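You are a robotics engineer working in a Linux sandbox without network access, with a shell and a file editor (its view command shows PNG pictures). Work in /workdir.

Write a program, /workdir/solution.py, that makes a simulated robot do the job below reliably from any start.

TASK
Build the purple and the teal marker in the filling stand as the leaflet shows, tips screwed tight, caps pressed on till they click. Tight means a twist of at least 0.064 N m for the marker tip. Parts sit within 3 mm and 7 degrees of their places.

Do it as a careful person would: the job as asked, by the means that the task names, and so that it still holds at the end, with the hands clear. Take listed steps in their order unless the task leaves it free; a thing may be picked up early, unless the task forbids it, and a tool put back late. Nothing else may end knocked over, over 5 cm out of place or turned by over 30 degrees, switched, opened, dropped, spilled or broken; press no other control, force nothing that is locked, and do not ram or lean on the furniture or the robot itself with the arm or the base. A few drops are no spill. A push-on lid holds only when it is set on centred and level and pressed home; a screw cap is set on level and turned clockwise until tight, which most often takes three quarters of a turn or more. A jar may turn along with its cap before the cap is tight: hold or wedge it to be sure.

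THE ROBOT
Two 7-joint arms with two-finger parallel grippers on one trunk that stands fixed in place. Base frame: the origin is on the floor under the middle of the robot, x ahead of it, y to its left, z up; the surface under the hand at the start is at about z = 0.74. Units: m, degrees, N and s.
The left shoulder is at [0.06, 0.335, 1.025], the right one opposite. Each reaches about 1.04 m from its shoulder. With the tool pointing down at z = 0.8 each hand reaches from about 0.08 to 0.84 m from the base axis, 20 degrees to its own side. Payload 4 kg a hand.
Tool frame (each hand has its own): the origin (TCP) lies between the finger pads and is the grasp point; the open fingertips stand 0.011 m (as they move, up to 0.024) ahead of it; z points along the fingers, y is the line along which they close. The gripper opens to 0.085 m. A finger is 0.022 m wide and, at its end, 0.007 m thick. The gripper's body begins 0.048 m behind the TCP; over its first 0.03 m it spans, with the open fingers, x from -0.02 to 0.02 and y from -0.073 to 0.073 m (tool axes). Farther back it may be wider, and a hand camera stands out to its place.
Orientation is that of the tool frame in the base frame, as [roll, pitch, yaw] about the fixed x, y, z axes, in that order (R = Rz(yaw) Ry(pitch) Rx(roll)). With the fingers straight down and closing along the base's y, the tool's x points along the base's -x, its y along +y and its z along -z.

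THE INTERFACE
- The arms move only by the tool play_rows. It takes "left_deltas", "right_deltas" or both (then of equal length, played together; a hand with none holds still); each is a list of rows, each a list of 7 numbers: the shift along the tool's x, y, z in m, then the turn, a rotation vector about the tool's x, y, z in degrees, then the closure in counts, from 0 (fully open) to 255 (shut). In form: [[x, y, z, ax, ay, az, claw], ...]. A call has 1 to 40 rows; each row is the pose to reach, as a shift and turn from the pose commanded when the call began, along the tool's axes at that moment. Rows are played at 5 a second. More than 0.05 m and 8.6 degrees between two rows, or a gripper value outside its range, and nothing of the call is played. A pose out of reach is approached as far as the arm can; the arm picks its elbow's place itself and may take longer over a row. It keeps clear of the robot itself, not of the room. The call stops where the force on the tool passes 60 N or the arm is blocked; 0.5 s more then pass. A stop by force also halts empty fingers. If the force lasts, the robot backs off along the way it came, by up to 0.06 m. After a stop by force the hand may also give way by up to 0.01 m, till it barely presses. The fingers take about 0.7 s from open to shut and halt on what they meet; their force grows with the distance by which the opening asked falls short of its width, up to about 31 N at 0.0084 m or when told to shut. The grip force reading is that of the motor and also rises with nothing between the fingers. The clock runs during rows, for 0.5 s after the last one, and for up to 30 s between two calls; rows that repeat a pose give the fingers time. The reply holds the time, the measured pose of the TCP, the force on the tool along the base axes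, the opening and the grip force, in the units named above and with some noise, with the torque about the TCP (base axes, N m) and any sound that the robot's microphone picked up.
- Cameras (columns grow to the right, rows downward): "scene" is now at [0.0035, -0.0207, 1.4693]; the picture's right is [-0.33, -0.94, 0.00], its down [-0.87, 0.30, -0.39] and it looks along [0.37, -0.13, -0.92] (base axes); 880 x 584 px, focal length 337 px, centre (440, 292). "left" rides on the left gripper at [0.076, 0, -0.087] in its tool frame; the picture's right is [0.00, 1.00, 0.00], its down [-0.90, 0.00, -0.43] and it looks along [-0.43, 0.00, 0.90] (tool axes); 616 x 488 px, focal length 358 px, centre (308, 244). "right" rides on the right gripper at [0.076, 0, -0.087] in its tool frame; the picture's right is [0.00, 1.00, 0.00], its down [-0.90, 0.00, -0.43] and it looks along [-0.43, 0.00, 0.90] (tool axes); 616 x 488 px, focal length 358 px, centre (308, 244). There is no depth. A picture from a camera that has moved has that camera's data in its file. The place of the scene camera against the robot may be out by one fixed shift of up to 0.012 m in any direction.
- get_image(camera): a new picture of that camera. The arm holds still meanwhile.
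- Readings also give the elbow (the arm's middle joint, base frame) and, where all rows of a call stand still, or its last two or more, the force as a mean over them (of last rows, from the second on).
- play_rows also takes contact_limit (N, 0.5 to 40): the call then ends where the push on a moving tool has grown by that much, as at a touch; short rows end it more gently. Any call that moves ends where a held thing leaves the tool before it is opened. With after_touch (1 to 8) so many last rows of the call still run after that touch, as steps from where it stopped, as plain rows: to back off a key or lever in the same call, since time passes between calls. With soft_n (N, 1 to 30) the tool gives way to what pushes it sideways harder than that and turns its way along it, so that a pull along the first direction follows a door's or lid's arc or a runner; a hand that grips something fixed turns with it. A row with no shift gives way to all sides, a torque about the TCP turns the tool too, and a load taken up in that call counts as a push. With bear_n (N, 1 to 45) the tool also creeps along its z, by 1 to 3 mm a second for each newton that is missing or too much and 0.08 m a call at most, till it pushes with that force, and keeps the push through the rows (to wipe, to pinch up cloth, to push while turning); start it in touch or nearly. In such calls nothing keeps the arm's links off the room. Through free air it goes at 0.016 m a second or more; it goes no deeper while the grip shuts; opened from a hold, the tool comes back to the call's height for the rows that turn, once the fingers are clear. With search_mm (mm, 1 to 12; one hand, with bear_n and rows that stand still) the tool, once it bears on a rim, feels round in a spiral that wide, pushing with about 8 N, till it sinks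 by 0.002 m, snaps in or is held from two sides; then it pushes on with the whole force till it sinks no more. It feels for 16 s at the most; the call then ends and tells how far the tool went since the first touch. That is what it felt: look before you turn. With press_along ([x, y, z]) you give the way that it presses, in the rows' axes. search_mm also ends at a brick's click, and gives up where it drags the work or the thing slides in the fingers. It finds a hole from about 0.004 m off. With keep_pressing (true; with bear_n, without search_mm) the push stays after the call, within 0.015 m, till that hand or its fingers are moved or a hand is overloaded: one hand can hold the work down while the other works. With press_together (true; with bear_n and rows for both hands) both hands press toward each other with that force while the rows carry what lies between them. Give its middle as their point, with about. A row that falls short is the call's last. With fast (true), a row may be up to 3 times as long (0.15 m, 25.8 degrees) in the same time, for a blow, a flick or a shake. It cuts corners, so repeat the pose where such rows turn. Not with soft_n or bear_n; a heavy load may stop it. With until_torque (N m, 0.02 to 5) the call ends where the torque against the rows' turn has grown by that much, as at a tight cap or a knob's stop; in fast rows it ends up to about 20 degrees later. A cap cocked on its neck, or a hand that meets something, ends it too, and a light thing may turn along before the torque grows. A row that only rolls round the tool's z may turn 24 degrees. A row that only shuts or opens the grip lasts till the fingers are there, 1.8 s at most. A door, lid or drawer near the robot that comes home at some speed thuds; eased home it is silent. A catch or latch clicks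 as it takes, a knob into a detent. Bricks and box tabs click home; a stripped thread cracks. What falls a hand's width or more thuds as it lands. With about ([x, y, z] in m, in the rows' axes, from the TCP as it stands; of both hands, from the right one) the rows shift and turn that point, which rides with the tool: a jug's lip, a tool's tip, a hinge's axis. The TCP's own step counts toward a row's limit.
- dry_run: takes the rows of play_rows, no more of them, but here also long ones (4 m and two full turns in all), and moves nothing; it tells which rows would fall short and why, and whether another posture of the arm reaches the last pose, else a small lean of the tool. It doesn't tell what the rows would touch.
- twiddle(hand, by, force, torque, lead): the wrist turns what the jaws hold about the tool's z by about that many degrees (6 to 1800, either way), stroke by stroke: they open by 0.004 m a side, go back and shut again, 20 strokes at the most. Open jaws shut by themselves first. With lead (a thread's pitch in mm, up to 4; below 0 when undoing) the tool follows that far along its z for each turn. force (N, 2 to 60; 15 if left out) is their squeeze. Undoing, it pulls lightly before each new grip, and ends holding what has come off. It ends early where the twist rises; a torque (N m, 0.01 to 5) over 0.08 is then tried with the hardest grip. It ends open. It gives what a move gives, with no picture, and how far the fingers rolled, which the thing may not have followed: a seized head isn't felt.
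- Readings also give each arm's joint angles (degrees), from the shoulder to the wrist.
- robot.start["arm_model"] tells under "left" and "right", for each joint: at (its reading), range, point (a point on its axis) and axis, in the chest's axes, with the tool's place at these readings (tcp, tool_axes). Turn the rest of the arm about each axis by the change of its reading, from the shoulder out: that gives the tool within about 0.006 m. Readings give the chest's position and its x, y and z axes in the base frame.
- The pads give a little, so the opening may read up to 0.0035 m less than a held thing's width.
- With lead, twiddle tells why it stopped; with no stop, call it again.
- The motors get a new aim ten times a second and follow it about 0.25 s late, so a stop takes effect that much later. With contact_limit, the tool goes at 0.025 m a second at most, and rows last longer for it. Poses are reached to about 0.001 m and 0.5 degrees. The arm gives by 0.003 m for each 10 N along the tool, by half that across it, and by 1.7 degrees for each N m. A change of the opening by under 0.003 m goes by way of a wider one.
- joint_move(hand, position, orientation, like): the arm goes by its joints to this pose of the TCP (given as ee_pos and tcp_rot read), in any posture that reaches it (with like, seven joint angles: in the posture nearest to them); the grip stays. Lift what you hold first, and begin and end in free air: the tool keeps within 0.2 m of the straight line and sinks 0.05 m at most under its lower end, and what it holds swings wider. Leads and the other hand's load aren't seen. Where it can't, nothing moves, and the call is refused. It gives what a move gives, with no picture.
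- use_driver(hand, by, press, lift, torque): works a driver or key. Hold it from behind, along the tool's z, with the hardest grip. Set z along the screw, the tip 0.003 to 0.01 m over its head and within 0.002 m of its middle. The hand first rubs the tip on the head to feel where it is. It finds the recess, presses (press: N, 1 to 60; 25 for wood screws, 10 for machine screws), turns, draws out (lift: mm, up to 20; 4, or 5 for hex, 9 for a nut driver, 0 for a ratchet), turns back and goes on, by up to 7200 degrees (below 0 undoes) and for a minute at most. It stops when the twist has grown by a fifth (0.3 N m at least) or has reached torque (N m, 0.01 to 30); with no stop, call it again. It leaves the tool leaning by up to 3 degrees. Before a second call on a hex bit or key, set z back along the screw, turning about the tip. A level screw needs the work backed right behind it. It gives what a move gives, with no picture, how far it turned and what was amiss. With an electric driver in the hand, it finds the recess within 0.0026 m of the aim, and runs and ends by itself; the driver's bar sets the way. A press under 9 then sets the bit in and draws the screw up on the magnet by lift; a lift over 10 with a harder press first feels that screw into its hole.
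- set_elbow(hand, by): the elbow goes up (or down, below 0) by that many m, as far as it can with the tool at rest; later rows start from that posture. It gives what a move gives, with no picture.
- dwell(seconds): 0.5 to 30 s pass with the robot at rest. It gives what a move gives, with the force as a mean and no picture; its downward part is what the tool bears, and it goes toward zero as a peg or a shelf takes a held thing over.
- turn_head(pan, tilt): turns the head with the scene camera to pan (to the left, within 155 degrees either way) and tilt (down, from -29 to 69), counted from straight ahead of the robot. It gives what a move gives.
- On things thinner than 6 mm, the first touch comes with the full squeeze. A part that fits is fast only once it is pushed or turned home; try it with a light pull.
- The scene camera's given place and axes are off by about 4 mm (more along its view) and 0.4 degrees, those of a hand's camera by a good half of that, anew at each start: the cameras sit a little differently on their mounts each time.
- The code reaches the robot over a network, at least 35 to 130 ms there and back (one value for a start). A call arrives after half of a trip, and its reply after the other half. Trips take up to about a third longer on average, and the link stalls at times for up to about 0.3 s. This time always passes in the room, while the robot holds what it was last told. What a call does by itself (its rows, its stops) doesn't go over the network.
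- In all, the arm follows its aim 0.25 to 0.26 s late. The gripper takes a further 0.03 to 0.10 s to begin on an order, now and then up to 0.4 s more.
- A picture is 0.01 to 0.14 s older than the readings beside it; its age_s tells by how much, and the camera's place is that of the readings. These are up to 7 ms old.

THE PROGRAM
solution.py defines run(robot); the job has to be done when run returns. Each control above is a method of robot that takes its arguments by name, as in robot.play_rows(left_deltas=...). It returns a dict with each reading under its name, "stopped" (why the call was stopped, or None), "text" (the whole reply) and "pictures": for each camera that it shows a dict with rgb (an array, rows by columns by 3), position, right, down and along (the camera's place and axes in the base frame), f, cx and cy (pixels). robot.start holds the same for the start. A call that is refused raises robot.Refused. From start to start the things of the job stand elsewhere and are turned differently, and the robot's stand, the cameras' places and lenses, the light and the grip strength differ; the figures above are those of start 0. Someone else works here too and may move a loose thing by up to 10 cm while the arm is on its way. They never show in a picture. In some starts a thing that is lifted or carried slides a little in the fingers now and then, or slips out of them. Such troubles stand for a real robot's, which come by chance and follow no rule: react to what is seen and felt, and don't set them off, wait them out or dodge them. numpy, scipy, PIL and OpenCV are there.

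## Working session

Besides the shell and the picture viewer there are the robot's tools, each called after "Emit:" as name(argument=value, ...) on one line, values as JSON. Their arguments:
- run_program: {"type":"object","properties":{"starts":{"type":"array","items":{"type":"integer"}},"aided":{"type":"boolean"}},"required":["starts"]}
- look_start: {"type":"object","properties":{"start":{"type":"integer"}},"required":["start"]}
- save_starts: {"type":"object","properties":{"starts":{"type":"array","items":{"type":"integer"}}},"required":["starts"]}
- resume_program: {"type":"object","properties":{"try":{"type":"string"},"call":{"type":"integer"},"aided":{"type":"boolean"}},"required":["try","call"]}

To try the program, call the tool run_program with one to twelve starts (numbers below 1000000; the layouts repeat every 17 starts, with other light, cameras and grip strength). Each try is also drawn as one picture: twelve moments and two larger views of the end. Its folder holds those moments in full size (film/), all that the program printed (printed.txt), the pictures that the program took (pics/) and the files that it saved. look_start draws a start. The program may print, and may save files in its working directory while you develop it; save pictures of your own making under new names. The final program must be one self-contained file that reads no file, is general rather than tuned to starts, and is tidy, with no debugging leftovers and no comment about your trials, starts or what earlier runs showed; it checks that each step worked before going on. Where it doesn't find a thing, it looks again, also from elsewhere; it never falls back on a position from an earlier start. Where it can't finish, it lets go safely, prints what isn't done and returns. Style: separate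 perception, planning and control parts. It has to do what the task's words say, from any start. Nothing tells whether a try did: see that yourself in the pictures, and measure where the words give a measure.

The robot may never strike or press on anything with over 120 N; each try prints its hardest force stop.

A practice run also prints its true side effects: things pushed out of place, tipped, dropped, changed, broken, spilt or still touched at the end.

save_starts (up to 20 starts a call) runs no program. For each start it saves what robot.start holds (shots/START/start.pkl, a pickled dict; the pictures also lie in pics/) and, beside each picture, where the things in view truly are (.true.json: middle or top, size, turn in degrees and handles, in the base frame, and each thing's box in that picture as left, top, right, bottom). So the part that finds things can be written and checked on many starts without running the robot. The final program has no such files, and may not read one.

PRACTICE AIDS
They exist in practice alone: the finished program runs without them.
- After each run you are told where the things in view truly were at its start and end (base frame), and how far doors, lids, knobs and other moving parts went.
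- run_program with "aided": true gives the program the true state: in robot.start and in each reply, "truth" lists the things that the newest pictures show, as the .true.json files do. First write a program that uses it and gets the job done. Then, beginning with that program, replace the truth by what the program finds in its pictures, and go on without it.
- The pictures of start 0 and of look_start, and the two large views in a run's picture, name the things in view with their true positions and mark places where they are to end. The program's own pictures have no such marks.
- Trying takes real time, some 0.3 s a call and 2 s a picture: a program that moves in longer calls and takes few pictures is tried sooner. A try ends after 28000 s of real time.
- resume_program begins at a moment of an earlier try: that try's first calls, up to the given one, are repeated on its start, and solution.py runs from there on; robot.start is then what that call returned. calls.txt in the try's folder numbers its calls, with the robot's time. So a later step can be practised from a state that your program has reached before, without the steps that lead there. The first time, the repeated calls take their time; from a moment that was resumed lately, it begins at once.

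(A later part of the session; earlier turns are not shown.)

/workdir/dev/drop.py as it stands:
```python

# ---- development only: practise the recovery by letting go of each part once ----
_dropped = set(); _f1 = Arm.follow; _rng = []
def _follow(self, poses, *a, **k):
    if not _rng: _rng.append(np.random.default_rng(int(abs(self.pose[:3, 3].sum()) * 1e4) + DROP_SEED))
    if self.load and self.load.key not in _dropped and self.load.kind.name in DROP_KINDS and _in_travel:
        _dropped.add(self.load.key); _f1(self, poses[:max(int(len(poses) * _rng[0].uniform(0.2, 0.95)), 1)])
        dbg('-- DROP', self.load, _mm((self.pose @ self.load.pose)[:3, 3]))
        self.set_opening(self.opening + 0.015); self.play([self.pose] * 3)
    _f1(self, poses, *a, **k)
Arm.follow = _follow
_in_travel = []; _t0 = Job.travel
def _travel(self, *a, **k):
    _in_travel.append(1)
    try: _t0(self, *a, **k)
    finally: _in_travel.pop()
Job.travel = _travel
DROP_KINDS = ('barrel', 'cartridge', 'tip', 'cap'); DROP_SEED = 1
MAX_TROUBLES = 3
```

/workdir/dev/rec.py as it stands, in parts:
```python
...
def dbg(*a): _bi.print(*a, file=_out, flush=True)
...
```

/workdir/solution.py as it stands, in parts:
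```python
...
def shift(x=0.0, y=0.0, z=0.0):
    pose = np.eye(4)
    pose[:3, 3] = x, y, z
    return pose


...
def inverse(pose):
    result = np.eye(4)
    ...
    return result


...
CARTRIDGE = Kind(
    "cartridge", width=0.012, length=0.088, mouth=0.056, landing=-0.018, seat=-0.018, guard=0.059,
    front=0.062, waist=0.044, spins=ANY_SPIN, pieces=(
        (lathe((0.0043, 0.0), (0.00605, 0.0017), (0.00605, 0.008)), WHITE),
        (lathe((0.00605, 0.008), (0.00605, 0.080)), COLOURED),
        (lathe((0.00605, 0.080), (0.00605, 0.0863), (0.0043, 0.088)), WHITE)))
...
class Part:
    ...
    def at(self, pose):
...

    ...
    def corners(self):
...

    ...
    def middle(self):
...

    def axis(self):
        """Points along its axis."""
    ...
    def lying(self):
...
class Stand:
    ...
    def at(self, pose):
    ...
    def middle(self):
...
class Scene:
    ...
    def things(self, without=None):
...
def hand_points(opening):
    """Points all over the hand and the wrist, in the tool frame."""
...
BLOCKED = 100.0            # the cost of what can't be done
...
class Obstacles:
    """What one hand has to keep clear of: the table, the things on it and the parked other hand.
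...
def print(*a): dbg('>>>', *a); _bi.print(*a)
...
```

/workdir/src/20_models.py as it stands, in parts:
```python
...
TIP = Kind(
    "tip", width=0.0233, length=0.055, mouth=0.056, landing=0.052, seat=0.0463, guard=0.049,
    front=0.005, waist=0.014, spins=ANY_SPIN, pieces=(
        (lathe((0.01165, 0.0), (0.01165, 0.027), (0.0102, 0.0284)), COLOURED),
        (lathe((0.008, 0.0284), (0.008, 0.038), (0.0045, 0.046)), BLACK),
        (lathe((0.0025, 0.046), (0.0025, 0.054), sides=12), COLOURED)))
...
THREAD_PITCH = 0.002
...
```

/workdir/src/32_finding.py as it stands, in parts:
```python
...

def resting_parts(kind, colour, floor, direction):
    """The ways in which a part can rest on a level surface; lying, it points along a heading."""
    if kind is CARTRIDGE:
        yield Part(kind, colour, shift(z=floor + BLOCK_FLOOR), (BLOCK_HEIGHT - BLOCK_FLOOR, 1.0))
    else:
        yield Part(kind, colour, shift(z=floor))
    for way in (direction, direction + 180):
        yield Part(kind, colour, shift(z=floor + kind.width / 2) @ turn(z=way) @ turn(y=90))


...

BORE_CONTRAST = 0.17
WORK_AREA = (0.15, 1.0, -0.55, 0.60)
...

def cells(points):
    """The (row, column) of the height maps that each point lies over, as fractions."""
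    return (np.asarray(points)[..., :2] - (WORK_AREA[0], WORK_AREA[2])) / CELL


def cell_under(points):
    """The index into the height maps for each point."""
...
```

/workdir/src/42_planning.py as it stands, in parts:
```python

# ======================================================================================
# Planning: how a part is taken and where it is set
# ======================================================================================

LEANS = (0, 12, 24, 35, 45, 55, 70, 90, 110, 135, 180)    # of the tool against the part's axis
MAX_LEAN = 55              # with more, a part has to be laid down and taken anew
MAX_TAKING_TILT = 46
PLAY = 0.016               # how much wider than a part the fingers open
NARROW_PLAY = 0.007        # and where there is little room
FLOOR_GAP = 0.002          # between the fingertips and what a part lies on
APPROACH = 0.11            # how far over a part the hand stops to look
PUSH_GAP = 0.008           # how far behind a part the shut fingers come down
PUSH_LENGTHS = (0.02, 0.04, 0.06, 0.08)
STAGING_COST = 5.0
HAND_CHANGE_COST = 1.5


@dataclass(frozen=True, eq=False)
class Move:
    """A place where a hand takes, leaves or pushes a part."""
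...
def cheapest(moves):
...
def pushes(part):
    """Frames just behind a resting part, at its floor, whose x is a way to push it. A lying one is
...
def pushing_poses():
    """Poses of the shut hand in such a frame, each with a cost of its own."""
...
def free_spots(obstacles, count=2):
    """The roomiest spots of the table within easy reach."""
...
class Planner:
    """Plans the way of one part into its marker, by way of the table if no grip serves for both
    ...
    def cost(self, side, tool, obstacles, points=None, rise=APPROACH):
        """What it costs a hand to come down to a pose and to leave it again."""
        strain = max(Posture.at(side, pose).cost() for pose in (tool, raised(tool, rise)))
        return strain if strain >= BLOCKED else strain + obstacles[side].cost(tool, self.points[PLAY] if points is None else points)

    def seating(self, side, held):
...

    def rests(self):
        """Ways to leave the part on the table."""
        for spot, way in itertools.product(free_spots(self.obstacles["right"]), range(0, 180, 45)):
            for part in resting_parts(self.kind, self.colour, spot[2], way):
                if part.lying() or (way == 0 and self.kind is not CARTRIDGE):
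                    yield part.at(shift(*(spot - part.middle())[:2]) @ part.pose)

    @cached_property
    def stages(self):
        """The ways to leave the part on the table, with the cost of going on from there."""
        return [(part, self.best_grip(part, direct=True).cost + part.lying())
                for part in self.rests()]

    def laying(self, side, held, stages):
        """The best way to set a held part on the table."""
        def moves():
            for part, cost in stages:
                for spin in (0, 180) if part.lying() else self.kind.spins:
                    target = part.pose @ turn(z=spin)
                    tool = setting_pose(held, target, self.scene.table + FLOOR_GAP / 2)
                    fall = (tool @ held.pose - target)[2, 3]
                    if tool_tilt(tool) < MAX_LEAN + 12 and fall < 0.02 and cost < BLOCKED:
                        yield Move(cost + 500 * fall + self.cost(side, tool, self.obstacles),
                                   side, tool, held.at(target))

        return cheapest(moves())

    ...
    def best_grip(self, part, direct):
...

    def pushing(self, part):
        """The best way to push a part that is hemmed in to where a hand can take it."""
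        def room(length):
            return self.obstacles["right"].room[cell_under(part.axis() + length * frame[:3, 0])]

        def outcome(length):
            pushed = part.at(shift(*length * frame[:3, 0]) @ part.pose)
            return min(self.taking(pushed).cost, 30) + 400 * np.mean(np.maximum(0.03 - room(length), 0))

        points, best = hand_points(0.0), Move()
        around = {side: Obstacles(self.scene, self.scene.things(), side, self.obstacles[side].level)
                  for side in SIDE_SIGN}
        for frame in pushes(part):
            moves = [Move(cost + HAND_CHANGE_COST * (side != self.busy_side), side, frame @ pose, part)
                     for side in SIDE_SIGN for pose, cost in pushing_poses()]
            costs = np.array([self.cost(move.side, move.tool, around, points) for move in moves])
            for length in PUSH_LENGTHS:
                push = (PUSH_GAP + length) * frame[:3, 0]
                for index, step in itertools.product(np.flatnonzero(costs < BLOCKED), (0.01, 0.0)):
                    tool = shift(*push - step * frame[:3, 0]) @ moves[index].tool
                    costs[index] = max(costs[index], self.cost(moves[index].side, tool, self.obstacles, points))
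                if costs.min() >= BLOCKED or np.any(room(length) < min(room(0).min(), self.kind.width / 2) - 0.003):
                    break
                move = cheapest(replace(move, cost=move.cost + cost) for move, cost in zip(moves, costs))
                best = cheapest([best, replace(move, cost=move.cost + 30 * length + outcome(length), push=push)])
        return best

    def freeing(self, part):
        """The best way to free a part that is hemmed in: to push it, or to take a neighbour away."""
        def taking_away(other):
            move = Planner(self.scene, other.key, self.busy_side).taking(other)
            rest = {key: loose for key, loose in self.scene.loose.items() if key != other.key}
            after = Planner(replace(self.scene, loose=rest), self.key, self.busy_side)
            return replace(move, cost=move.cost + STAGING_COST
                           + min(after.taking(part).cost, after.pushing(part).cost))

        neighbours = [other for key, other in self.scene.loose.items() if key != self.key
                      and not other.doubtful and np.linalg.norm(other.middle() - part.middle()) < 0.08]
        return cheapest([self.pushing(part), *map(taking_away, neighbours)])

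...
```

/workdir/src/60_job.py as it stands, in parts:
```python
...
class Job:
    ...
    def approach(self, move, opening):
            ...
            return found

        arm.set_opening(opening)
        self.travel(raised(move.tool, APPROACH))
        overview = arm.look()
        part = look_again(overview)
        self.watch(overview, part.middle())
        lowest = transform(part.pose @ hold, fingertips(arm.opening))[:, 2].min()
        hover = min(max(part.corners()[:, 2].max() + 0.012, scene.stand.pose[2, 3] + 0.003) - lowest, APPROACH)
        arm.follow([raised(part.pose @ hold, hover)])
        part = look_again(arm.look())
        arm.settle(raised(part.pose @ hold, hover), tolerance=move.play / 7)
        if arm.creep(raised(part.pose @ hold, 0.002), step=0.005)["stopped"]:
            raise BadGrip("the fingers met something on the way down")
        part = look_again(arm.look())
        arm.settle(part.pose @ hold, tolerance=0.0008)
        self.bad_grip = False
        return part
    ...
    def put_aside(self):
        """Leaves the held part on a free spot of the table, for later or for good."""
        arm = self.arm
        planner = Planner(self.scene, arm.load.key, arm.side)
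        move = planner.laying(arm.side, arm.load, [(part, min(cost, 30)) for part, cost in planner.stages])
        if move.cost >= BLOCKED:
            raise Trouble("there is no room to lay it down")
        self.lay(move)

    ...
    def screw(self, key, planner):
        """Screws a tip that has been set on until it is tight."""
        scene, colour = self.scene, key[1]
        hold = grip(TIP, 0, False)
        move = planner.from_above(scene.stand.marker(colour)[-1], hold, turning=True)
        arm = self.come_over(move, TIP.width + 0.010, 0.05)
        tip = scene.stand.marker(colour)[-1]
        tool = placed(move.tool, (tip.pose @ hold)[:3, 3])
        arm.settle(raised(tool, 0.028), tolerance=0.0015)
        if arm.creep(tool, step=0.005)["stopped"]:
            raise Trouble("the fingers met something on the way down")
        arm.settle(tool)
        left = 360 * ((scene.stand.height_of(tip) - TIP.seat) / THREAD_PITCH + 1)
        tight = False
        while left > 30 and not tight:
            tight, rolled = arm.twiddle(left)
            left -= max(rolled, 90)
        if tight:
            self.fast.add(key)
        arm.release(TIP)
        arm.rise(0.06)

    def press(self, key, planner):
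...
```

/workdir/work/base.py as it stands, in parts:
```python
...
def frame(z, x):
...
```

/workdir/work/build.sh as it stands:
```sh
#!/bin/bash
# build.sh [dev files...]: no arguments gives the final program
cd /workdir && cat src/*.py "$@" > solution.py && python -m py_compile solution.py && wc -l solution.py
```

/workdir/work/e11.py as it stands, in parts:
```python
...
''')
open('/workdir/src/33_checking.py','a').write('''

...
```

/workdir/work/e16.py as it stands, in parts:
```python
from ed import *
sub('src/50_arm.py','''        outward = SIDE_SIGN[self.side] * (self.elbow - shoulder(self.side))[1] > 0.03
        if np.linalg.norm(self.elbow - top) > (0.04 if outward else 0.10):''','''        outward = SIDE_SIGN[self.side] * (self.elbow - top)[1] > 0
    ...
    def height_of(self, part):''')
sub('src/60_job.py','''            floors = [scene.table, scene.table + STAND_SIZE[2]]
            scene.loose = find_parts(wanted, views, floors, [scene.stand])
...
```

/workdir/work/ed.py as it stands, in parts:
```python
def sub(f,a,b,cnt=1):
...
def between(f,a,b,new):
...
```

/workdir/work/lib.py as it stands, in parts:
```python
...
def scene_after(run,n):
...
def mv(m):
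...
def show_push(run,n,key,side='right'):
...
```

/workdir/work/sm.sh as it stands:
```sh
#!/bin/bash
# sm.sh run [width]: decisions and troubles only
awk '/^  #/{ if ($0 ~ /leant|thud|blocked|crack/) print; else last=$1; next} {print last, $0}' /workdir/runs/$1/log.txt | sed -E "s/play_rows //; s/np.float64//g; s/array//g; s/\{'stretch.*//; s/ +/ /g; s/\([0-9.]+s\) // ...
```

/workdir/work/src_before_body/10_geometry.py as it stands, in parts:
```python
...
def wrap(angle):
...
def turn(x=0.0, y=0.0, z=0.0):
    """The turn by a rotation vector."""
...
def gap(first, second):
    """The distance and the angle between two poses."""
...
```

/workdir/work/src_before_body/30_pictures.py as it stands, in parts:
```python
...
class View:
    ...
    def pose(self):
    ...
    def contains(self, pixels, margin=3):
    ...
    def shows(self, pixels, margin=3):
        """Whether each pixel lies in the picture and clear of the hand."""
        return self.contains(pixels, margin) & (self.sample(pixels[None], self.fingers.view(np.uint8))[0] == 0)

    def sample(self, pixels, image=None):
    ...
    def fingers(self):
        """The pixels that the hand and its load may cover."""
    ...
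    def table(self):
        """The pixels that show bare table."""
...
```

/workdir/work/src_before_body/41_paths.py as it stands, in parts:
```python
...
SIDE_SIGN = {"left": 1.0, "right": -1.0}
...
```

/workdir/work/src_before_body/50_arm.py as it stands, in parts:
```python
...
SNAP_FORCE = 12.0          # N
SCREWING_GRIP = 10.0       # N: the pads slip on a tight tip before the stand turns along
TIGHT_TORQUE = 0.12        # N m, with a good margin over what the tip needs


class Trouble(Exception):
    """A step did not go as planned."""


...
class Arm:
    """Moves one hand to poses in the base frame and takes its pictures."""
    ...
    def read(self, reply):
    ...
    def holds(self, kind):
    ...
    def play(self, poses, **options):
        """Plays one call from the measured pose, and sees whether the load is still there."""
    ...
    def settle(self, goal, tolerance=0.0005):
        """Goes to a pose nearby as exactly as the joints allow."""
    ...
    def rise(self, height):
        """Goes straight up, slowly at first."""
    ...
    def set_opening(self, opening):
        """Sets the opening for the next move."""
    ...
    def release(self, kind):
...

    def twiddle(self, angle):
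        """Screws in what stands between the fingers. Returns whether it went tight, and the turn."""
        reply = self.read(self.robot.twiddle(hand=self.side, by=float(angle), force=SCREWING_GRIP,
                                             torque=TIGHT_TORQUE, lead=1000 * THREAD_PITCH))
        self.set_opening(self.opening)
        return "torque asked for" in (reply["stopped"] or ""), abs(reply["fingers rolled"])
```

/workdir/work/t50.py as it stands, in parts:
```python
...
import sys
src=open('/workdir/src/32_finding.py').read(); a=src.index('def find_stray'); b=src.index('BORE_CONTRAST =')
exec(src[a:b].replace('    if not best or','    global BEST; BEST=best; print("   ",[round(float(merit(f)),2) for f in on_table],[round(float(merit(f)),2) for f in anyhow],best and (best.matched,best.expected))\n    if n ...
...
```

```bash
cd /workdir/work; ./sm.sh 029_start9 | grep "==\|>>>\|stray" | head -40
```

```text
#5 == survey purple tip
#35 == search purple tip
#50 * find_stray purple tip [445.5 62.9 790. ] heading 105 TRUE-EST [-0.5 0.1 0. ] tilt 88/88
#50 == push cost 19.5 left purple tip tool [451.2 116.8 801.9] yaw 155 tilt 42 lean -50 spin None lying True PUSH [-11.8 -25.4 0. ] 
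#84 == survey purple tip
#102 == search purple tip
#116 * find_stray purple tip [445.2 56.3 789.9] heading 142 TRUE-EST [-0.2 -0.3 -0.9] tilt 90/89
#116 == push cost 15.4 left purple tip tool [403.4 70.4 806.5] yaw 52 tilt 22 lean -22 spin None lying True PUSH [69.1 -54.6 0. ] 
#131 == survey purple tip
#148 == search purple tip
#163 * find_stray purple tip [361.7 -15.9 751.5] heading 108 TRUE-EST [0.3 -0.1 0.5] tilt 90/90
#163 == take cost 8.3 left purple tip tool [365.8 -28.7 766.1] yaw 108 tilt 0 lean -90 spin None lying True 
#177 == lay cost 8.1 left purple tip tool [441.4 -129.5 766. ] yaw 45 tilt 0 lean -90 spin None lying True 
#184 == take cost 2.1 left purple tip tool [451.2 -119.7 768. ] yaw 45 tilt 35 lean -55 spin None lying True 
#194 == seat cost 0.3 left purple tip tool [397. 98. 856.6] yaw 63 tilt 55 lean -55 spin 90 
#208 == screw purple tip
#208 == come_over cost 0.7 left purple tip tool [404.6 113.5 859.1] yaw 153 tilt 0 lean 0 spin None 
#222 == inspect purple tip
#229 >>> purple tip True
```

```bash
cd /workdir; grep -h "twiddle" runs/026_start1004/log.txt | cut -c1-330; cat > dev/twist.py <<'E'

# ---- experiment: ways to tighten ----
def _run(robot):
    robot.start = dict(robot.start); robot.start['pictures'] = {s: robot.get_image(camera=s)['pictures'][s] for s in SIDE_SIGN}
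    arm = Arm(robot, SIDE); arm.set_opening(arm.opening)
    def state(label):
        T = robot.get_image(camera=SIDE)['truth']
        tips = sorted([t for t in T if t['name'] == 'marker tip'], key=lambda t: np.linalg.norm(np.array(t['centre']) - arm.pose[:3, 3]))
        st = [t for t in T if t['name'] == 'filling stand']
        dbg('STATE', label, 'tip', tips and (tips[0]['yaw'], tips[0]['centre'][2]), 'stand', st and st[0]['yaw'], 'rel', tips and st and round(wrap(tips[0]['yaw'] - st[0]['yaw']), 1))
    def tw(by, **k):
        r = arm.read(robot.twiddle(hand=SIDE, by=by, **k)); arm.set_opening(arm.opening); state('twiddle %s %s rolled %s %s' % (by, k, r.get('fingers rolled'), r['stopped']))
    def slow(limit, step, rows=40):
        arm.set_opening(0.0); arm.play([arm.pose] * 3); p = arm.pose
        r = arm.play([p @ turn(z=step * (i + 1)) for i in range(rows)], until_torque=limit)
        a = gap(p, arm.pose)[1]; m = r[SIDE + '_moment']
        arm.release(TIP); state('slow %s %s turned %.1f moment %s %s' % (limit, step, a, m, (r['stopped'] or '')[:70]))
    state('begin')
    tw(400.0, force=10.0, torque=0.08, lead=2.0); slow(0.15, 1.0)
    for back, k in ((-100.0, dict(force=10.0, torque=0.08)), (-170.0, dict(force=10.0)), (-130.0, dict(force=10.0, torque=0.08)), (-60.0, dict(force=6.0, torque=0.08)), (-200.0, dict(force=6.0, torque=0.05)), (-150.0, dict(force=10.0, torque=0.05))):
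        tw(back, force=20.0, lead=-2.0); tw(400.0, lead=2.0, **k); slow(0.15, 1.0); slow(0.15, 1.0)
E
grep -h "twiddle" runs/026_start1004/log.txt | head -1 | awk '{print "SIDE = \"" ($4=="l"?"left":"right") "\""}' >> dev/twist.py; tail -1 dev/twist.py; work/build.sh dev/rec.py dev/twist.py
```

```text
  #201 twiddle t=405.2 r 0 {'hand': 'right', 'by': 1260.4209151975385, 'force': 10.0, 'torque': 0.12, 'lead': 2.0} [0.4155, 0.1022, 0.8536] [179.9, 0.5, -140.4] F [0.0, -0.2, -0.5] w 0.0352 J [70, 47, 38, 79, -30, 63, -169] E [0.17, -0.04, 1.31]  ['fingers rolled: 910.0', 'strokes: 6']
  #202 twiddle t=429.7 r 0 {'hand': 'right', 'by': 350.42091519753853, 'force': 10.0, 'torque': 0.12, 'lead': 2.0} [0.4149, 0.1021, 0.8529] [-179.6, 0.3, -77.9] F [0.4, 0.2, -0.3] w 0.0356 J [62, 44, 22, 79, -18, 59, -115] E [0.2, -0.07, 1.32] the twist at the wrist rose to the torque asked for ['fingers rolled: 144.0', 'strokes
  #246 twiddle t=551.9 r 0 {'hand': 'right', 'by': 1291.4454213278668, 'force': 10.0, 'torque': 0.12, 'lead': 2.0} [0.4963, 0.1097, 0.8531] [179.9, 0.7, -140.3] F [0.5, -0.6, -0.3] w 0.0352 J [60, 54, 35, 64, -30, 70, -168] E [0.23, -0.04, 1.27]  ['fingers rolled: 910.0', 'strokes: 6']
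  #247 twiddle t=584.6 r 0 {'hand': 'right', 'by': 381.4454213278668, 'force': 10.0, 'torque': 0.12, 'lead': 2.0} [0.4958, 0.1101, 0.8531] [-179.9, -0.9, 40.7] F [0.2, 0.5, 0.3] w 0.0357 J [42, 51, -8, 63, 6, 65, -8] E [0.31, -0.11, 1.29] the twist at the wrist rose to the torque asked for ['fingers rolled: 171.0', 'strokes: 4',
SIDE = "right"
2288 solution.py
```

Emit:
resume_program(try="026_start1004", call=201, aided=true)

```text
start 1004: the program ran to its end; ended at 667 s after 81 calls; force stops 0; side effects: none; picture: runs/030_start1004/film.png
truly, at the start (base frame, m): filling stand middle [0.456, 0.106, 0.759], turned 5.0 degrees; marker barrel middle [0.52, -0.045, 0.751], turned -107.0 degrees; ink cartridge middle [0.652, 0.016, 0.79], turned -94.0 degrees; marker barrel middle [0.558, -0.172, 0.751], turned -127.0 degrees; ink cartridge middle [0.656, 0.072, 0.79], turned -94.0 degrees; marker tip middle [0.509, 0.013, 0.767], turned 67.0 degrees; marker cap middle [0.692, -0.092, 0.756], turned 74.0 degrees; marker tip middle [0.379, -0.078, 0.767], turned 112.0 degrees; marker cap middle [0.738, -0.05, 0.756], turned 130.0 degrees; communion board middle [0.55, 0.295, 0.752], turned -90.0 degrees; communion cup middle [0.68, 0.185, 0.759], turned -90.0 degrees; communion cup middle [0.675, 0.25, 0.759], turned -90.0 degrees; communion cup middle [0.68, 0.315, 0.759], turned -90.0 degrees; cartridge block middle [0.654, 0.044, 0.754], turned -94.0 degrees; communion cup middle [0.675, 0.38, 0.759], turned -90.0 degrees; brass cross middle [0.69, 0.445, 0.792], turned -90.0 degrees
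truly, at the end (base frame, m): filling stand middle [0.454, 0.092, 0.759], turned -19.0 degrees; marker barrel middle [0.417, 0.105, 0.791], turned -21.0 degrees; marker barrel middle [0.492, 0.079, 0.791], turned -19.0 degrees; ink cartridge middle [0.493, 0.079, 0.804], turned 174.0 degrees; marker tip middle [0.417, 0.105, 0.852], turned 44.0 degrees; marker cap middle [0.692, -0.092, 0.756], turned 74.0 degrees; marker tip middle [0.379, -0.078, 0.767], turned 112.0 degrees; marker cap middle [0.738, -0.05, 0.756], turned 130.0 degrees; communion board middle [0.55, 0.295, 0.752], turned -90.0 degrees; cartridge block middle [0.654, 0.044, 0.754], turned -95.0 degrees; communion cup middle [0.68, 0.185, 0.759], turned -90.0 degrees; communion cup middle [0.675, 0.25, 0.759], turned -90.0 degrees; communion cup middle [0.68, 0.315, 0.759], turned -90.0 degrees; communion cup middle [0.675, 0.38, 0.759], turned -90.0 degrees; flask cap middle [0.515, 0.485, 0.748], turned 90.0 degrees; juice flask middle [0.605, 0.485, 0.779], turned -90.0 degrees
```

```bash
cd /workdir; grep "STATE\|>>>" runs/030_start1004/log.txt | sed 's/np.float64//g'; grep twiddle runs/030_start1004/log.txt | grep "^  #" | cut -c1-40,170-500 | head -8
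```

```text
STATE begin tip (-120.0, 0.853) stand 5.0 rel -125.0
STATE twiddle 400.0 {'force': 10.0, 'torque': 0.08, 'lead': 2.0} rolled 143.0 the twist at the wrist rose to the torque asked for tip (70.0, 0.852) stand 5.0 rel 65.0
STATE slow 0.15 1.0 turned 2.2 moment [0.01, 0.02, 0.11] stopped in row 5 (right hand): the torque grew by the amount asked; th tip (68.0, 0.852) stand 4.0 rel 64.0
STATE twiddle -100.0 {'force': 20.0, 'lead': -2.0} rolled -100.0 None tip (168.0, 0.852) stand 4.0 rel 164.0
STATE twiddle 400.0 {'lead': 2.0, 'force': 10.0, 'torque': 0.08} rolled 91.0 the twist at the wrist rose to the torque asked for tip (70.0, 0.852) stand 4.0 rel 66.0
STATE slow 0.15 1.0 turned 3.4 moment [-0.02, 0.03, 0.14] stopped in row 6 (right hand): the torque grew by the amount asked; th tip (67.0, 0.852) stand 4.0 rel 63.0
STATE slow 0.15 1.0 turned 0.5 moment [0.02, 0.02, 0.02] stopped in row 3 (right hand): the torque grew by the amount asked; th tip (67.0, 0.852) stand 3.0 rel 64.0
STATE twiddle -170.0 {'force': 20.0, 'lead': -2.0} rolled -170.0 None tip (-124.0, 0.853) stand 3.0 rel -127.0
STATE twiddle 400.0 {'lead': 2.0, 'force': 10.0} rolled 201.0 it turns too hard, or the strokes slip, at about 0.45 N m tip (48.0, 0.852) stand -18.0 rel 66.0
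STATE slow 0.15 1.0 turned 2.8 moment [0.0, 0.04, 0.06] stopped in row 5 (right hand): the torque grew by the amount asked; th tip (45.0, 0.852) stand -19.0 rel 64.0
STATE slow 0.15 1.0 turned 1.2 moment [-0.07, 0.02, 0.09] stopped in row 4 (right hand): the torque grew by the amount asked; th tip (45.0, 0.852) stand -19.0 rel 64.0
STATE twiddle -130.0 {'force': 20.0, 'lead': -2.0} rolled -130.0 it has come off its thread and is still held tip (174.0, 0.858) stand -19.0 rel -167.0
STATE twiddle 400.0 {'lead': 2.0, 'force': 10.0, 'torque': 0.08} rolled 122.0 the twist at the wrist rose to the torque asked for tip (47.0, 0.852) stand -19.0 rel 66.0
STATE slow 0.15 1.0 turned 3.6 moment [0.05, -0.01, 0.06] stopped in row 6 (right hand): the torque grew by the amount asked; th tip (44.0, 0.852) stand -19.0 rel 63.0
STATE slow 0.15 1.0 turned 0.7 moment [0.0, 0.0, 0.12] stopped in row 3 (right hand): the torque grew by the amount asked; th tip (44.0, 0.852) stand -19.0 rel 63.0
STATE twiddle -60.0 {'force': 20.0, 'lead': -2.0} rolled -60.0 None tip (104.0, 0.852) stand -19.0 rel 123.0
STATE twiddle 400.0 {'lead': 2.0, 'force': 6.0, 'torque': 0.08} rolled 42.0 the twist at the wrist rose to the torque asked for tip (50.0, 0.852) stand -19.0 rel 69.0
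STATE slow 0.15 1.0 turned 6.4 moment [-0.02, 0.06, 0.03] stopped in row 8 (right hand): the torque grew by the amount asked; th tip (44.0, 0.852) stand -19.0 rel 63.0
STATE slow 0.15 1.0 turned 0.6 moment [-0.04, -0.01, -0.01] stopped in row 3 (right hand): the torque grew by the amount asked; th tip (44.0, 0.852) stand -19.0 rel 63.0
STATE twiddle -200.0 {'force': 20.0, 'lead': -2.0} rolled -200.0 it has come off its thread and is still held tip (-116.0, 0.859) stand -19.0 rel -97.0
STATE twiddle 400.0 {'lead': 2.0, 'force': 6.0, 'torque': 0.05} rolled 173.0 the twist at the wrist rose to the torque asked for tip (53.0, 0.852) stand -19.0 rel 72.0
STATE slow 0.15 1.0 turned 8.6 moment [-0.02, 0.0, 0.1] stopped in row 11 (right hand): the torque grew by the amount asked; t tip (45.0, 0.852) stand -19.0 rel 64.0
STATE slow 0.15 1.0 turned 1.8 moment [0.0, 0.0, 0.08] stopped in row 4 (right hand): the torque grew by the amount asked; th tip (45.0, 0.852) stand -19.0 rel 64.0
STATE twiddle -150.0 {'force': 20.0, 'lead': -2.0} rolled -140.0 it has come off its thread and is still held tip (-175.0, 0.858) stand -19.0 rel -156.0
STATE twiddle 400.0 {'lead': 2.0, 'force': 10.0, 'torque': 0.05} rolled 123.0 the twist at the wrist rose to the torque asked for tip (53.0, 0.852) stand -19.0 rel 72.0
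STATE slow 0.15 1.0 turned 9.9 moment [-0.01, 0.0, 0.02] stopped in row 12 (right hand): the torque grew by the amount asked; t tip (44.0, 0.852) stand -19.0 rel 63.0
STATE slow 0.15 1.0 turned 1.1 moment [0.0, 0.02, 0.09] stopped in row 3 (right hand): the torque grew by the amount asked; th tip (44.0, 0.852) stand -19.0 rel 63.0
  #4 twiddle t=430.6 r 0 {'hand': 'right.0352 J [61, 44, 20, 79, -16, 59, -108] E [0.21, -0.07, 1.32] the twist at the wrist rose to the torque asked for ['fingers rolled: 143.0', 'strokes: 3', 'stopped: the twist at the wrist rose to the torque asked for']
  #10 twiddle t=442.7 r 0 {'hand': 'righ4, -6, 78, 5, 58, -26] E [0.26, -0.12, 1.32]  ['fingers rolled: -100.0', 'strokes: 2']
  #12 twiddle t=457.8 r 0 {'hand': 'righ.0353 J [53, 44, 4, 78, -3, 58, -57] E [0.24, -0.1, 1.33] the twist at the wrist rose to the torque asked for ['fingers rolled: 91.0', 'strokes: 3', 'stopped: the twist at the wrist rose to the torque asked for']
  #22 twiddle t=479.6 r 0 {'hand': 'righ -37, 76, 32, 64, 85] E [0.33, -0.17, 1.3]  ['fingers rolled: -170.0', 'strokes: 2']
  #24 twiddle t=511.6 r 0 {'hand': 'righ28, 76, 24, 62, 52] E [0.31, -0.15, 1.31] it turns too hard, or the strokes slip, at about 0.45 N m ['fingers rolled: 201.0', 'strokes: 5', 'stopped: it turns too hard, or the strokes slip, at about 0.45 N m']
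  #34 twiddle t=529.8 r 0 {'hand': 'righ, 56, -55, 75, 47, 72, 163] E [0.38, -0.19, 1.26] it has come off its thread and is still held ['fingers rolled: -130.0', 'strokes: 2', 'stopped: it has come off its thread and is still held']
  #36 twiddle t=545.2 r 0 {'hand': 'righ0351 J [31, 51, -41, 76, 35, 66, 105] E [0.34, -0.17, 1.3] the twist at the wrist rose to the torque asked for ['fingers rolled: 122.0', 'strokes: 3', 'stopped: the twist at the wrist rose to the torque asked for']
  #46 twiddle t=560.9 r 0 {'hand': 'righ4, -51, 76, 43, 70, 155] E [0.37, -0.19, 1.27]  ['fingers rolled: -60.0', 'strokes: 1']
```

```bash
cd /workdir/work; python - <<'E'
from ed import *
between('src/50_arm.py','SCREWING_GRIP =','\n\nclass Trouble','''SCREWING_GRIP = 10.0       # N: the pads slip on a tight tip before the stand turns along
SNUG_TORQUE = 0.08         # N m: where the quick turns end
TIGHT_TORQUE = 0.13        # N m: where the last slow one does, at twice what the tip needs
LAST_TURN = 30             # degrees, at the most
''')
between('src/50_arm.py','    def twiddle(',None,'''    def twiddle(self, angle):
        """Screws in what stands between the fingers. Returns whether the twist rose, and the turn."""
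        reply = self.read(self.robot.twiddle(hand=self.side, by=float(angle), force=SCREWING_GRIP,
                                             torque=SNUG_TORQUE, lead=1000 * THREAD_PITCH))
        self.set_opening(self.opening)
        return bool(reply["stopped"]), abs(reply["fingers rolled"])

    def tighten(self, kind):
        """Gives what stands between the fingers a last turn, so slowly that the stand stays put.
        Returns whether it went tight."""
        self.settle(self.pose @ turn(z=-LAST_TURN / 2))
        self.set_opening(0.0)
        self.play([self.pose] * 3)
        if not self.holds(kind):
            raise Trouble("the fingers did not close on it")
        reply = self.play([self.pose @ turn(z=angle + 1) for angle in range(LAST_TURN)],
                          until_torque=TIGHT_TORQUE)
        self.release(kind)
        return "torque grew" in (reply["stopped"] or "")
''')
sub('src/60_job.py','''        tight = False
        while left > 30 and not tight:
            tight, rolled = arm.twiddle(left)
            left -= max(rolled, 90)
        if tight:
            self.fast.add(key)
        arm.release(TIP)
        arm.rise(0.06)
''','''        while left > 30 and key not in self.fast:
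            snug, rolled = arm.twiddle(left)
            left -= max(rolled, 90)
            if snug and arm.tighten(TIP):
                self.fast.add(key)
        arm.rise(0.06)
''')
E
cd ..; awk 'length>110{print FILENAME": "FNR": "length}' src/*.py; python -m pyflakes --version 2>&1 | head -1; work/build.sh dev/rec.py dev/hooks.py dev/drop.py; sed -i 's/DROP_SEED = 1/DROP_SEED = 2/' dev/drop.py; work/build.sh dev/rec.py dev/hooks.py dev/drop.py
```

```text
src/30_pictures.py: 102: 111
src/42_planning.py: 129: 132
src/42_planning.py: 222: 112
src/42_planning.py: 223: 116
src/42_planning.py: 226: 113
src/60_job.py: 193: 111
python3.13: No module named pyflakes
2369 solution.py
2369 solution.py
```

```bash
cd /workdir/work; cp -r ../src src_before_tidy; python - <<'E'
from ed import *
import os
# --- sections ---
s=open('/workdir/src/32_finding.py').read()
i=s.index('BORE_CONTRAST = 0.17'); j=s.index('def cells(points)')
head='''# ======================================================================================
# Perception: finding the things
# ======================================================================================

'''
first=s[:i].rstrip()+'\n'
first=first.replace(head,head+'''WORK_AREA = (0.15, 1.0, -0.55, 0.60)    # the ranges of x and y
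FAR_PART = 0.70            # the leaflet stands beyond this x
STAND_LIMIT = 0.77         # and what looks like the stand beyond this x is its drawing there
BORE_CONTRAST = 0.17       # a cap's open end shows more than this between rim and middle


def within(area, point):
    return area[0] < point[0] < area[1] and area[2] < point[1] < area[3]


''')
open('/workdir/src/32_finding.py','w').write(first)
open('/workdir/src/33_clutter.py','w').write('''

# ======================================================================================
# Perception: mapping what else stands on the table
# ======================================================================================

NEAR_EDGE = 0.30           # nothing tall stands between the robot and this x
TALL = 0.6                 # the height that is given to what can't be seen over
CELL = 0.0025              # of the height maps, which cover the work area
GRID = (round((WORK_AREA[1] - WORK_AREA[0]) / CELL), round((WORK_AREA[3] - WORK_AREA[2]) / CELL))


'''+s[j:])
os.rename('/workdir/src/33_checking.py','/workdir/src/34_checking.py')
# --- long lines ---
sub('src/30_pictures.py','''        return self.contains(pixels, margin) & (self.sample(pixels[None], self.fingers.view(np.uint8))[0] == 0)
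''','''        hand = self.sample(pixels[None], self.fingers.view(np.uint8))[0]
        return self.contains(pixels, margin) & (hand == 0)
''')
sub('src/42_planning.py','''        return strain if strain >= BLOCKED else strain + obstacles[side].cost(tool, self.points[PLAY] if points is None else points)
''','''        if strain >= BLOCKED:
            return strain
        return strain + obstacles[side].cost(tool, self.points[PLAY] if points is None else points)
''')
between('src/42_planning.py','    def pushing(self','    def freeing(','''    def pushing(self, part):
        """The best way to push a part that is hemmed in to where a hand can take it."""
        return cheapest(move for frame in pushes(part) for move in self.pushes_along(frame, part))

    def pushes_along(self, frame, part):
        """The best push of each length along the x of a frame, as far as there is room."""
        def room(length):
            return self.obstacles["right"].room[cell_under(part.axis() + length * way)]

        def outcome(length):
            taking = self.taking(part.at(shift(*length * way) @ part.pose))
            return min(taking.cost, DEAD_END) + 400 * np.mean(np.maximum(0.03 - room(length), 0))

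        def costs_at(distance, obstacles):
            return [self.cost(move.side, shift(*distance * way) @ move.tool, obstacles, points)
                    if cost < BLOCKED else cost for move, cost in zip(moves, costs)]

        way, points = frame[:3, 0], hand_points(0.0)
        moves = [Move(cost + HAND_CHANGE_COST * (side != self.busy_side), side, frame @ pose, part)
                 for side in SIDE_SIGN for pose, cost in pushing_poses()]
        costs = np.zeros(len(moves))
        costs = np.array(costs_at(0.0, self.all_obstacles))
        narrowest = min(room(0).min(), self.kind.width / 2) - 0.003
        for length in PUSH_LENGTHS:
            for step in (0.01, 0.0):
                costs = np.maximum(costs, costs_at(PUSH_GAP + length - step, self.obstacles))
            if costs.min() >= BLOCKED or room(length).min() < narrowest:
                return
            move = cheapest(replace(move, cost=move.cost + cost) for move, cost in zip(moves, costs))
            yield replace(move, cost=move.cost + 30 * length + outcome(length), push=(PUSH_GAP + length) * way)

    @cached_property
    def all_obstacles(self):
        """The obstacles with the part itself among them."""
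        return {side: Obstacles(self.scene, self.scene.things(), side, obstacles.level)
                for side, obstacles in self.obstacles.items()}

''')
sub('src/42_planning.py','''        def costs_at(distance, obstacles):
            return [self.cost(move.side, shift(*distance * way) @ move.tool, obstacles, points)
                    if cost < BLOCKED else cost for move, cost in zip(moves, costs)]
''','''        def go_on(distance, obstacles):
            for index in np.flatnonzero(costs < BLOCKED):
                side, tool = moves[index].side, shift(*distance * way) @ moves[index].tool
                costs[index] = max(costs[index], self.cost(side, tool, obstacles, points))
''')
sub('src/42_planning.py','''        costs = np.array(costs_at(0.0, self.all_obstacles))
''','''        go_on(0.0, self.all_obstacles)
''')
sub('src/42_planning.py','''            for step in (0.01, 0.0):
                costs = np.maximum(costs, costs_at(PUSH_GAP + length - step, self.obstacles))
''','''            travel = PUSH_GAP + length
            go_on(travel - 0.01, self.obstacles)
            go_on(travel, self.obstacles)
''')
sub('src/42_planning.py','push=(PUSH_GAP + length) * way)','push=travel * way)')
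sub('src/42_planning.py','''STAGING_COST = 5.0
HAND_CHANGE_COST = 1.5
''','''HAND_CHANGE_COST = 1.5
STAGING_COST = 5.0         # of laying a part down on the way
DEAD_END = 30.0            # of leaving it where no hand can take it yet
UNSTEADY = 60.0            # of standing a cartridge on its end
''')
between('src/42_planning.py','    def rests(self)','    def laying(','''    def rests(self):
        """Ways to leave the part on the table."""
        for spot in free_spots(self.obstacles["right"]):
            yield Part(*self.key, shift(*spot))
            for way in range(0, 360, 45):
                part = lying_part(*self.key, spot[2], way)
                yield part.at(shift(*(spot - part.middle())[:2]) @ part.pose)

    @cached_property
    def stages(self):
        """The ways to leave the part on the table, with the cost of going on from there."""
        upright_cost = UNSTEADY * (self.kind is CARTRIDGE)
        return [(part, self.best_grip(part, direct=True).cost + (1.0 if part.lying() else upright_cost))
                for part in self.rests()]

''')
sub('src/32_finding.py','''def resting_parts(kind''','''def lying_part(kind, colour, floor, direction):
    return Part(kind, colour, shift(z=floor + kind.width / 2) @ turn(z=direction) @ turn(y=90))


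def resting_parts(kind''')
sub('src/32_finding.py','''        yield Part(kind, colour, shift(z=floor + kind.width / 2) @ turn(z=way) @ turn(y=90))
''','''        yield lying_part(kind, colour, floor, way)
''')
sub('src/60_job.py','''        move = planner.laying(arm.side, arm.load, [(part, min(cost, 30)) for part, cost in planner.stages])
''','''        stages = [(part, min(cost, DEAD_END)) for part, cost in planner.stages]
        move = planner.laying(arm.side, arm.load, stages)
''')
sub('src/60_job.py','''        hover = min(max(part.corners()[:, 2].max() + 0.012, scene.stand.pose[2, 3] + 0.003) - lowest, APPROACH)
''','''        clear = max(part.corners()[:, 2].max() + 0.012, scene.stand.pose[2, 3] + 0.003)
        hover = min(clear - lowest, APPROACH)
''')
E
cd ..; sed -i 's/b=src.index(.BORE_CONTRAST =.)/b=len(src)/' work/t50.py; awk 'length>110{print FILENAME": "FNR": "length}' src/*.py; work/build.sh; cat > work/unused.py <<'E'
import ast,re,collections
s=open('/workdir/solution.py').read(); t=ast.parse(s)
words=collections.Counter(n.id if isinstance(n,ast.Name) else n.attr for n in ast.walk(t) if isinstance(n,(ast.Name,ast.Attribute)) and isinstance(n.ctx,ast.Load))
for n in ast.walk(t):
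    if isinstance(n,(ast.FunctionDef,ast.ClassDef)) and not words[n.name] and not n.name.startswith('__'): print('unused def',n.name)
    if isinstance(n,ast.Name) and isinstance(n.ctx,ast.Store) and not words[n.id] and n.id!='_': print('unused name',n.id,n.lineno)
    if isinstance(n,ast.Attribute) and isinstance(n.ctx,ast.Store) and not words[n.attr]: print('unused attr',n.attr,n.lineno)
    if isinstance(n,(ast.Import,ast.ImportFrom)):
        for a in n.names:
            if not words[a.asname or a.name]: print('unused import',a.name)
    if isinstance(n,ast.FunctionDef):
        loads={m.id for m in ast.walk(n) if isinstance(m,ast.Name) and isinstance(m.ctx,ast.Load)}
        for m in ast.walk(n):
            if isinstance(m,ast.Name) and isinstance(m.ctx,ast.Store) and m.id not in loads and m.id!='_': print('unused local',n.name,m.id)
        for a in n.args.args:
            if a.arg not in loads and a.arg!='self': print('unused arg',n.name,a.arg)
E
python work/unused.py; cd work; python t41.py; python - <<'E'
from lib import *
show_push('028_start9',51,(TIP,'purple'),'left')
sc,V=scene_after('026_start1004',0)
for key,p in sc.loose.items():
    P=Planner(sc,key,'right'); m=P.taking(p); held=p.at(inverse(m.tool)@m.part.pose)
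    print(p,mv(m),'| aside',mv(P.laying(m.side,held,[(q,min(c,DEAD_END)) for q,c in P.stages])))
E
```

```text
2275 solution.py
unused def run
020_start0 True take none 0.0
  push cost 16.4 right tool [504.6 134.9 766. ] yaw -112 tilt 0 play 16 push [-62.9  25.9   0. ] 2.6
  then cost 7.6 right tool [423.6 179.7 766. ] yaw 140 tilt 0 play 16 push None
020_start5 True take none 0.1
  push cost 44.4 left tool [606.1  96.8 766.5] yaw 163 tilt 24 play 16 push [-14.2 -45.8   0. ] 2.3
  then none
020_start14 True take none 0.1
  push cost 24.5 right tool [626.4  52.8 765.6] yaw -114 tilt 0 play 16 push [-43.9  19.4   0. ] 3.8
  then cost 14.7 right tool [519.2 109.7 765.9] yaw 156 tilt 0 play 16 push None
028_start9 51 take none
  push cost 17.8 left tool [451.5 116.8 802.3] yaw 155 tilt 42 play 16 push [-11.9 -25.4   0. ]
  then cost 10.6 left tool [442.5  25.  806.4] yaw 105 tilt 23 play 16 push None
teal barrel cost 2.3 right tool [ 570.9 -181.1  767.5] yaw 143 tilt 35 play 16 push None | aside cost 1.2 right tool [ 541.8 -162.3  798.3] yaw 90 tilt 55 play 16 push None
teal cap cost 0.5 right tool [735.7 -50.9 772.3] yaw -150 tilt 12 play 16 push None | aside cost 0.9 right tool [ 451.6 -257.6  772.3] yaw 75 tilt 12 play 16 push None
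purple barrel cost 4.0 right tool [535.6 -49.5 767.5] yaw -16 tilt 35 play 16 push None | aside cost 0.8 right tool [ 450.9 -242.3  798.3] yaw -90 tilt 55 play 16 push None
purple cap cost 0.1 right tool [689.2 -90.5 772.3] yaw 150 tilt 12 play 16 push None | aside cost 0.9 right tool [ 451.6 -257.6  772.3] yaw 75 tilt 12 play 16 push None
purple cartridge cost 0.1 right tool [649.9  16.  833.6] yaw 180 tilt 12 play 16 push None | aside cost 30.3 right tool [ 450.2 -257.5  827.6] yaw 105 tilt 12 play 16 push None
teal cartridge cost 0.6 right tool [654.7  70.7 833.6] yaw -150 tilt 12 play 16 push None | aside cost 30.3 right tool [ 450.2 -257.5  827.6] yaw 105 tilt 12 play 16 push None
teal tip cost 0.1 right tool [381.1 -78.4 770.3] yaw 165 tilt 12 play 16 push None | aside cost 0.1 right tool [ 398.8 -140.7  770.3] yaw 165 tilt 12 play 16 push None
purple tip cost 0.0 right tool [508.8  13.2 768.5] yaw -135 tilt 0 play 16 push None | aside cost 0.8 right tool [ 450.9 -260.   768.5] yaw 105 tilt 0 play 16 push None
```

```bash
cd /workdir; work/build.sh dev/rec.py dev/hooks.py dev/drop.py
```

```text
2400 solution.py
```

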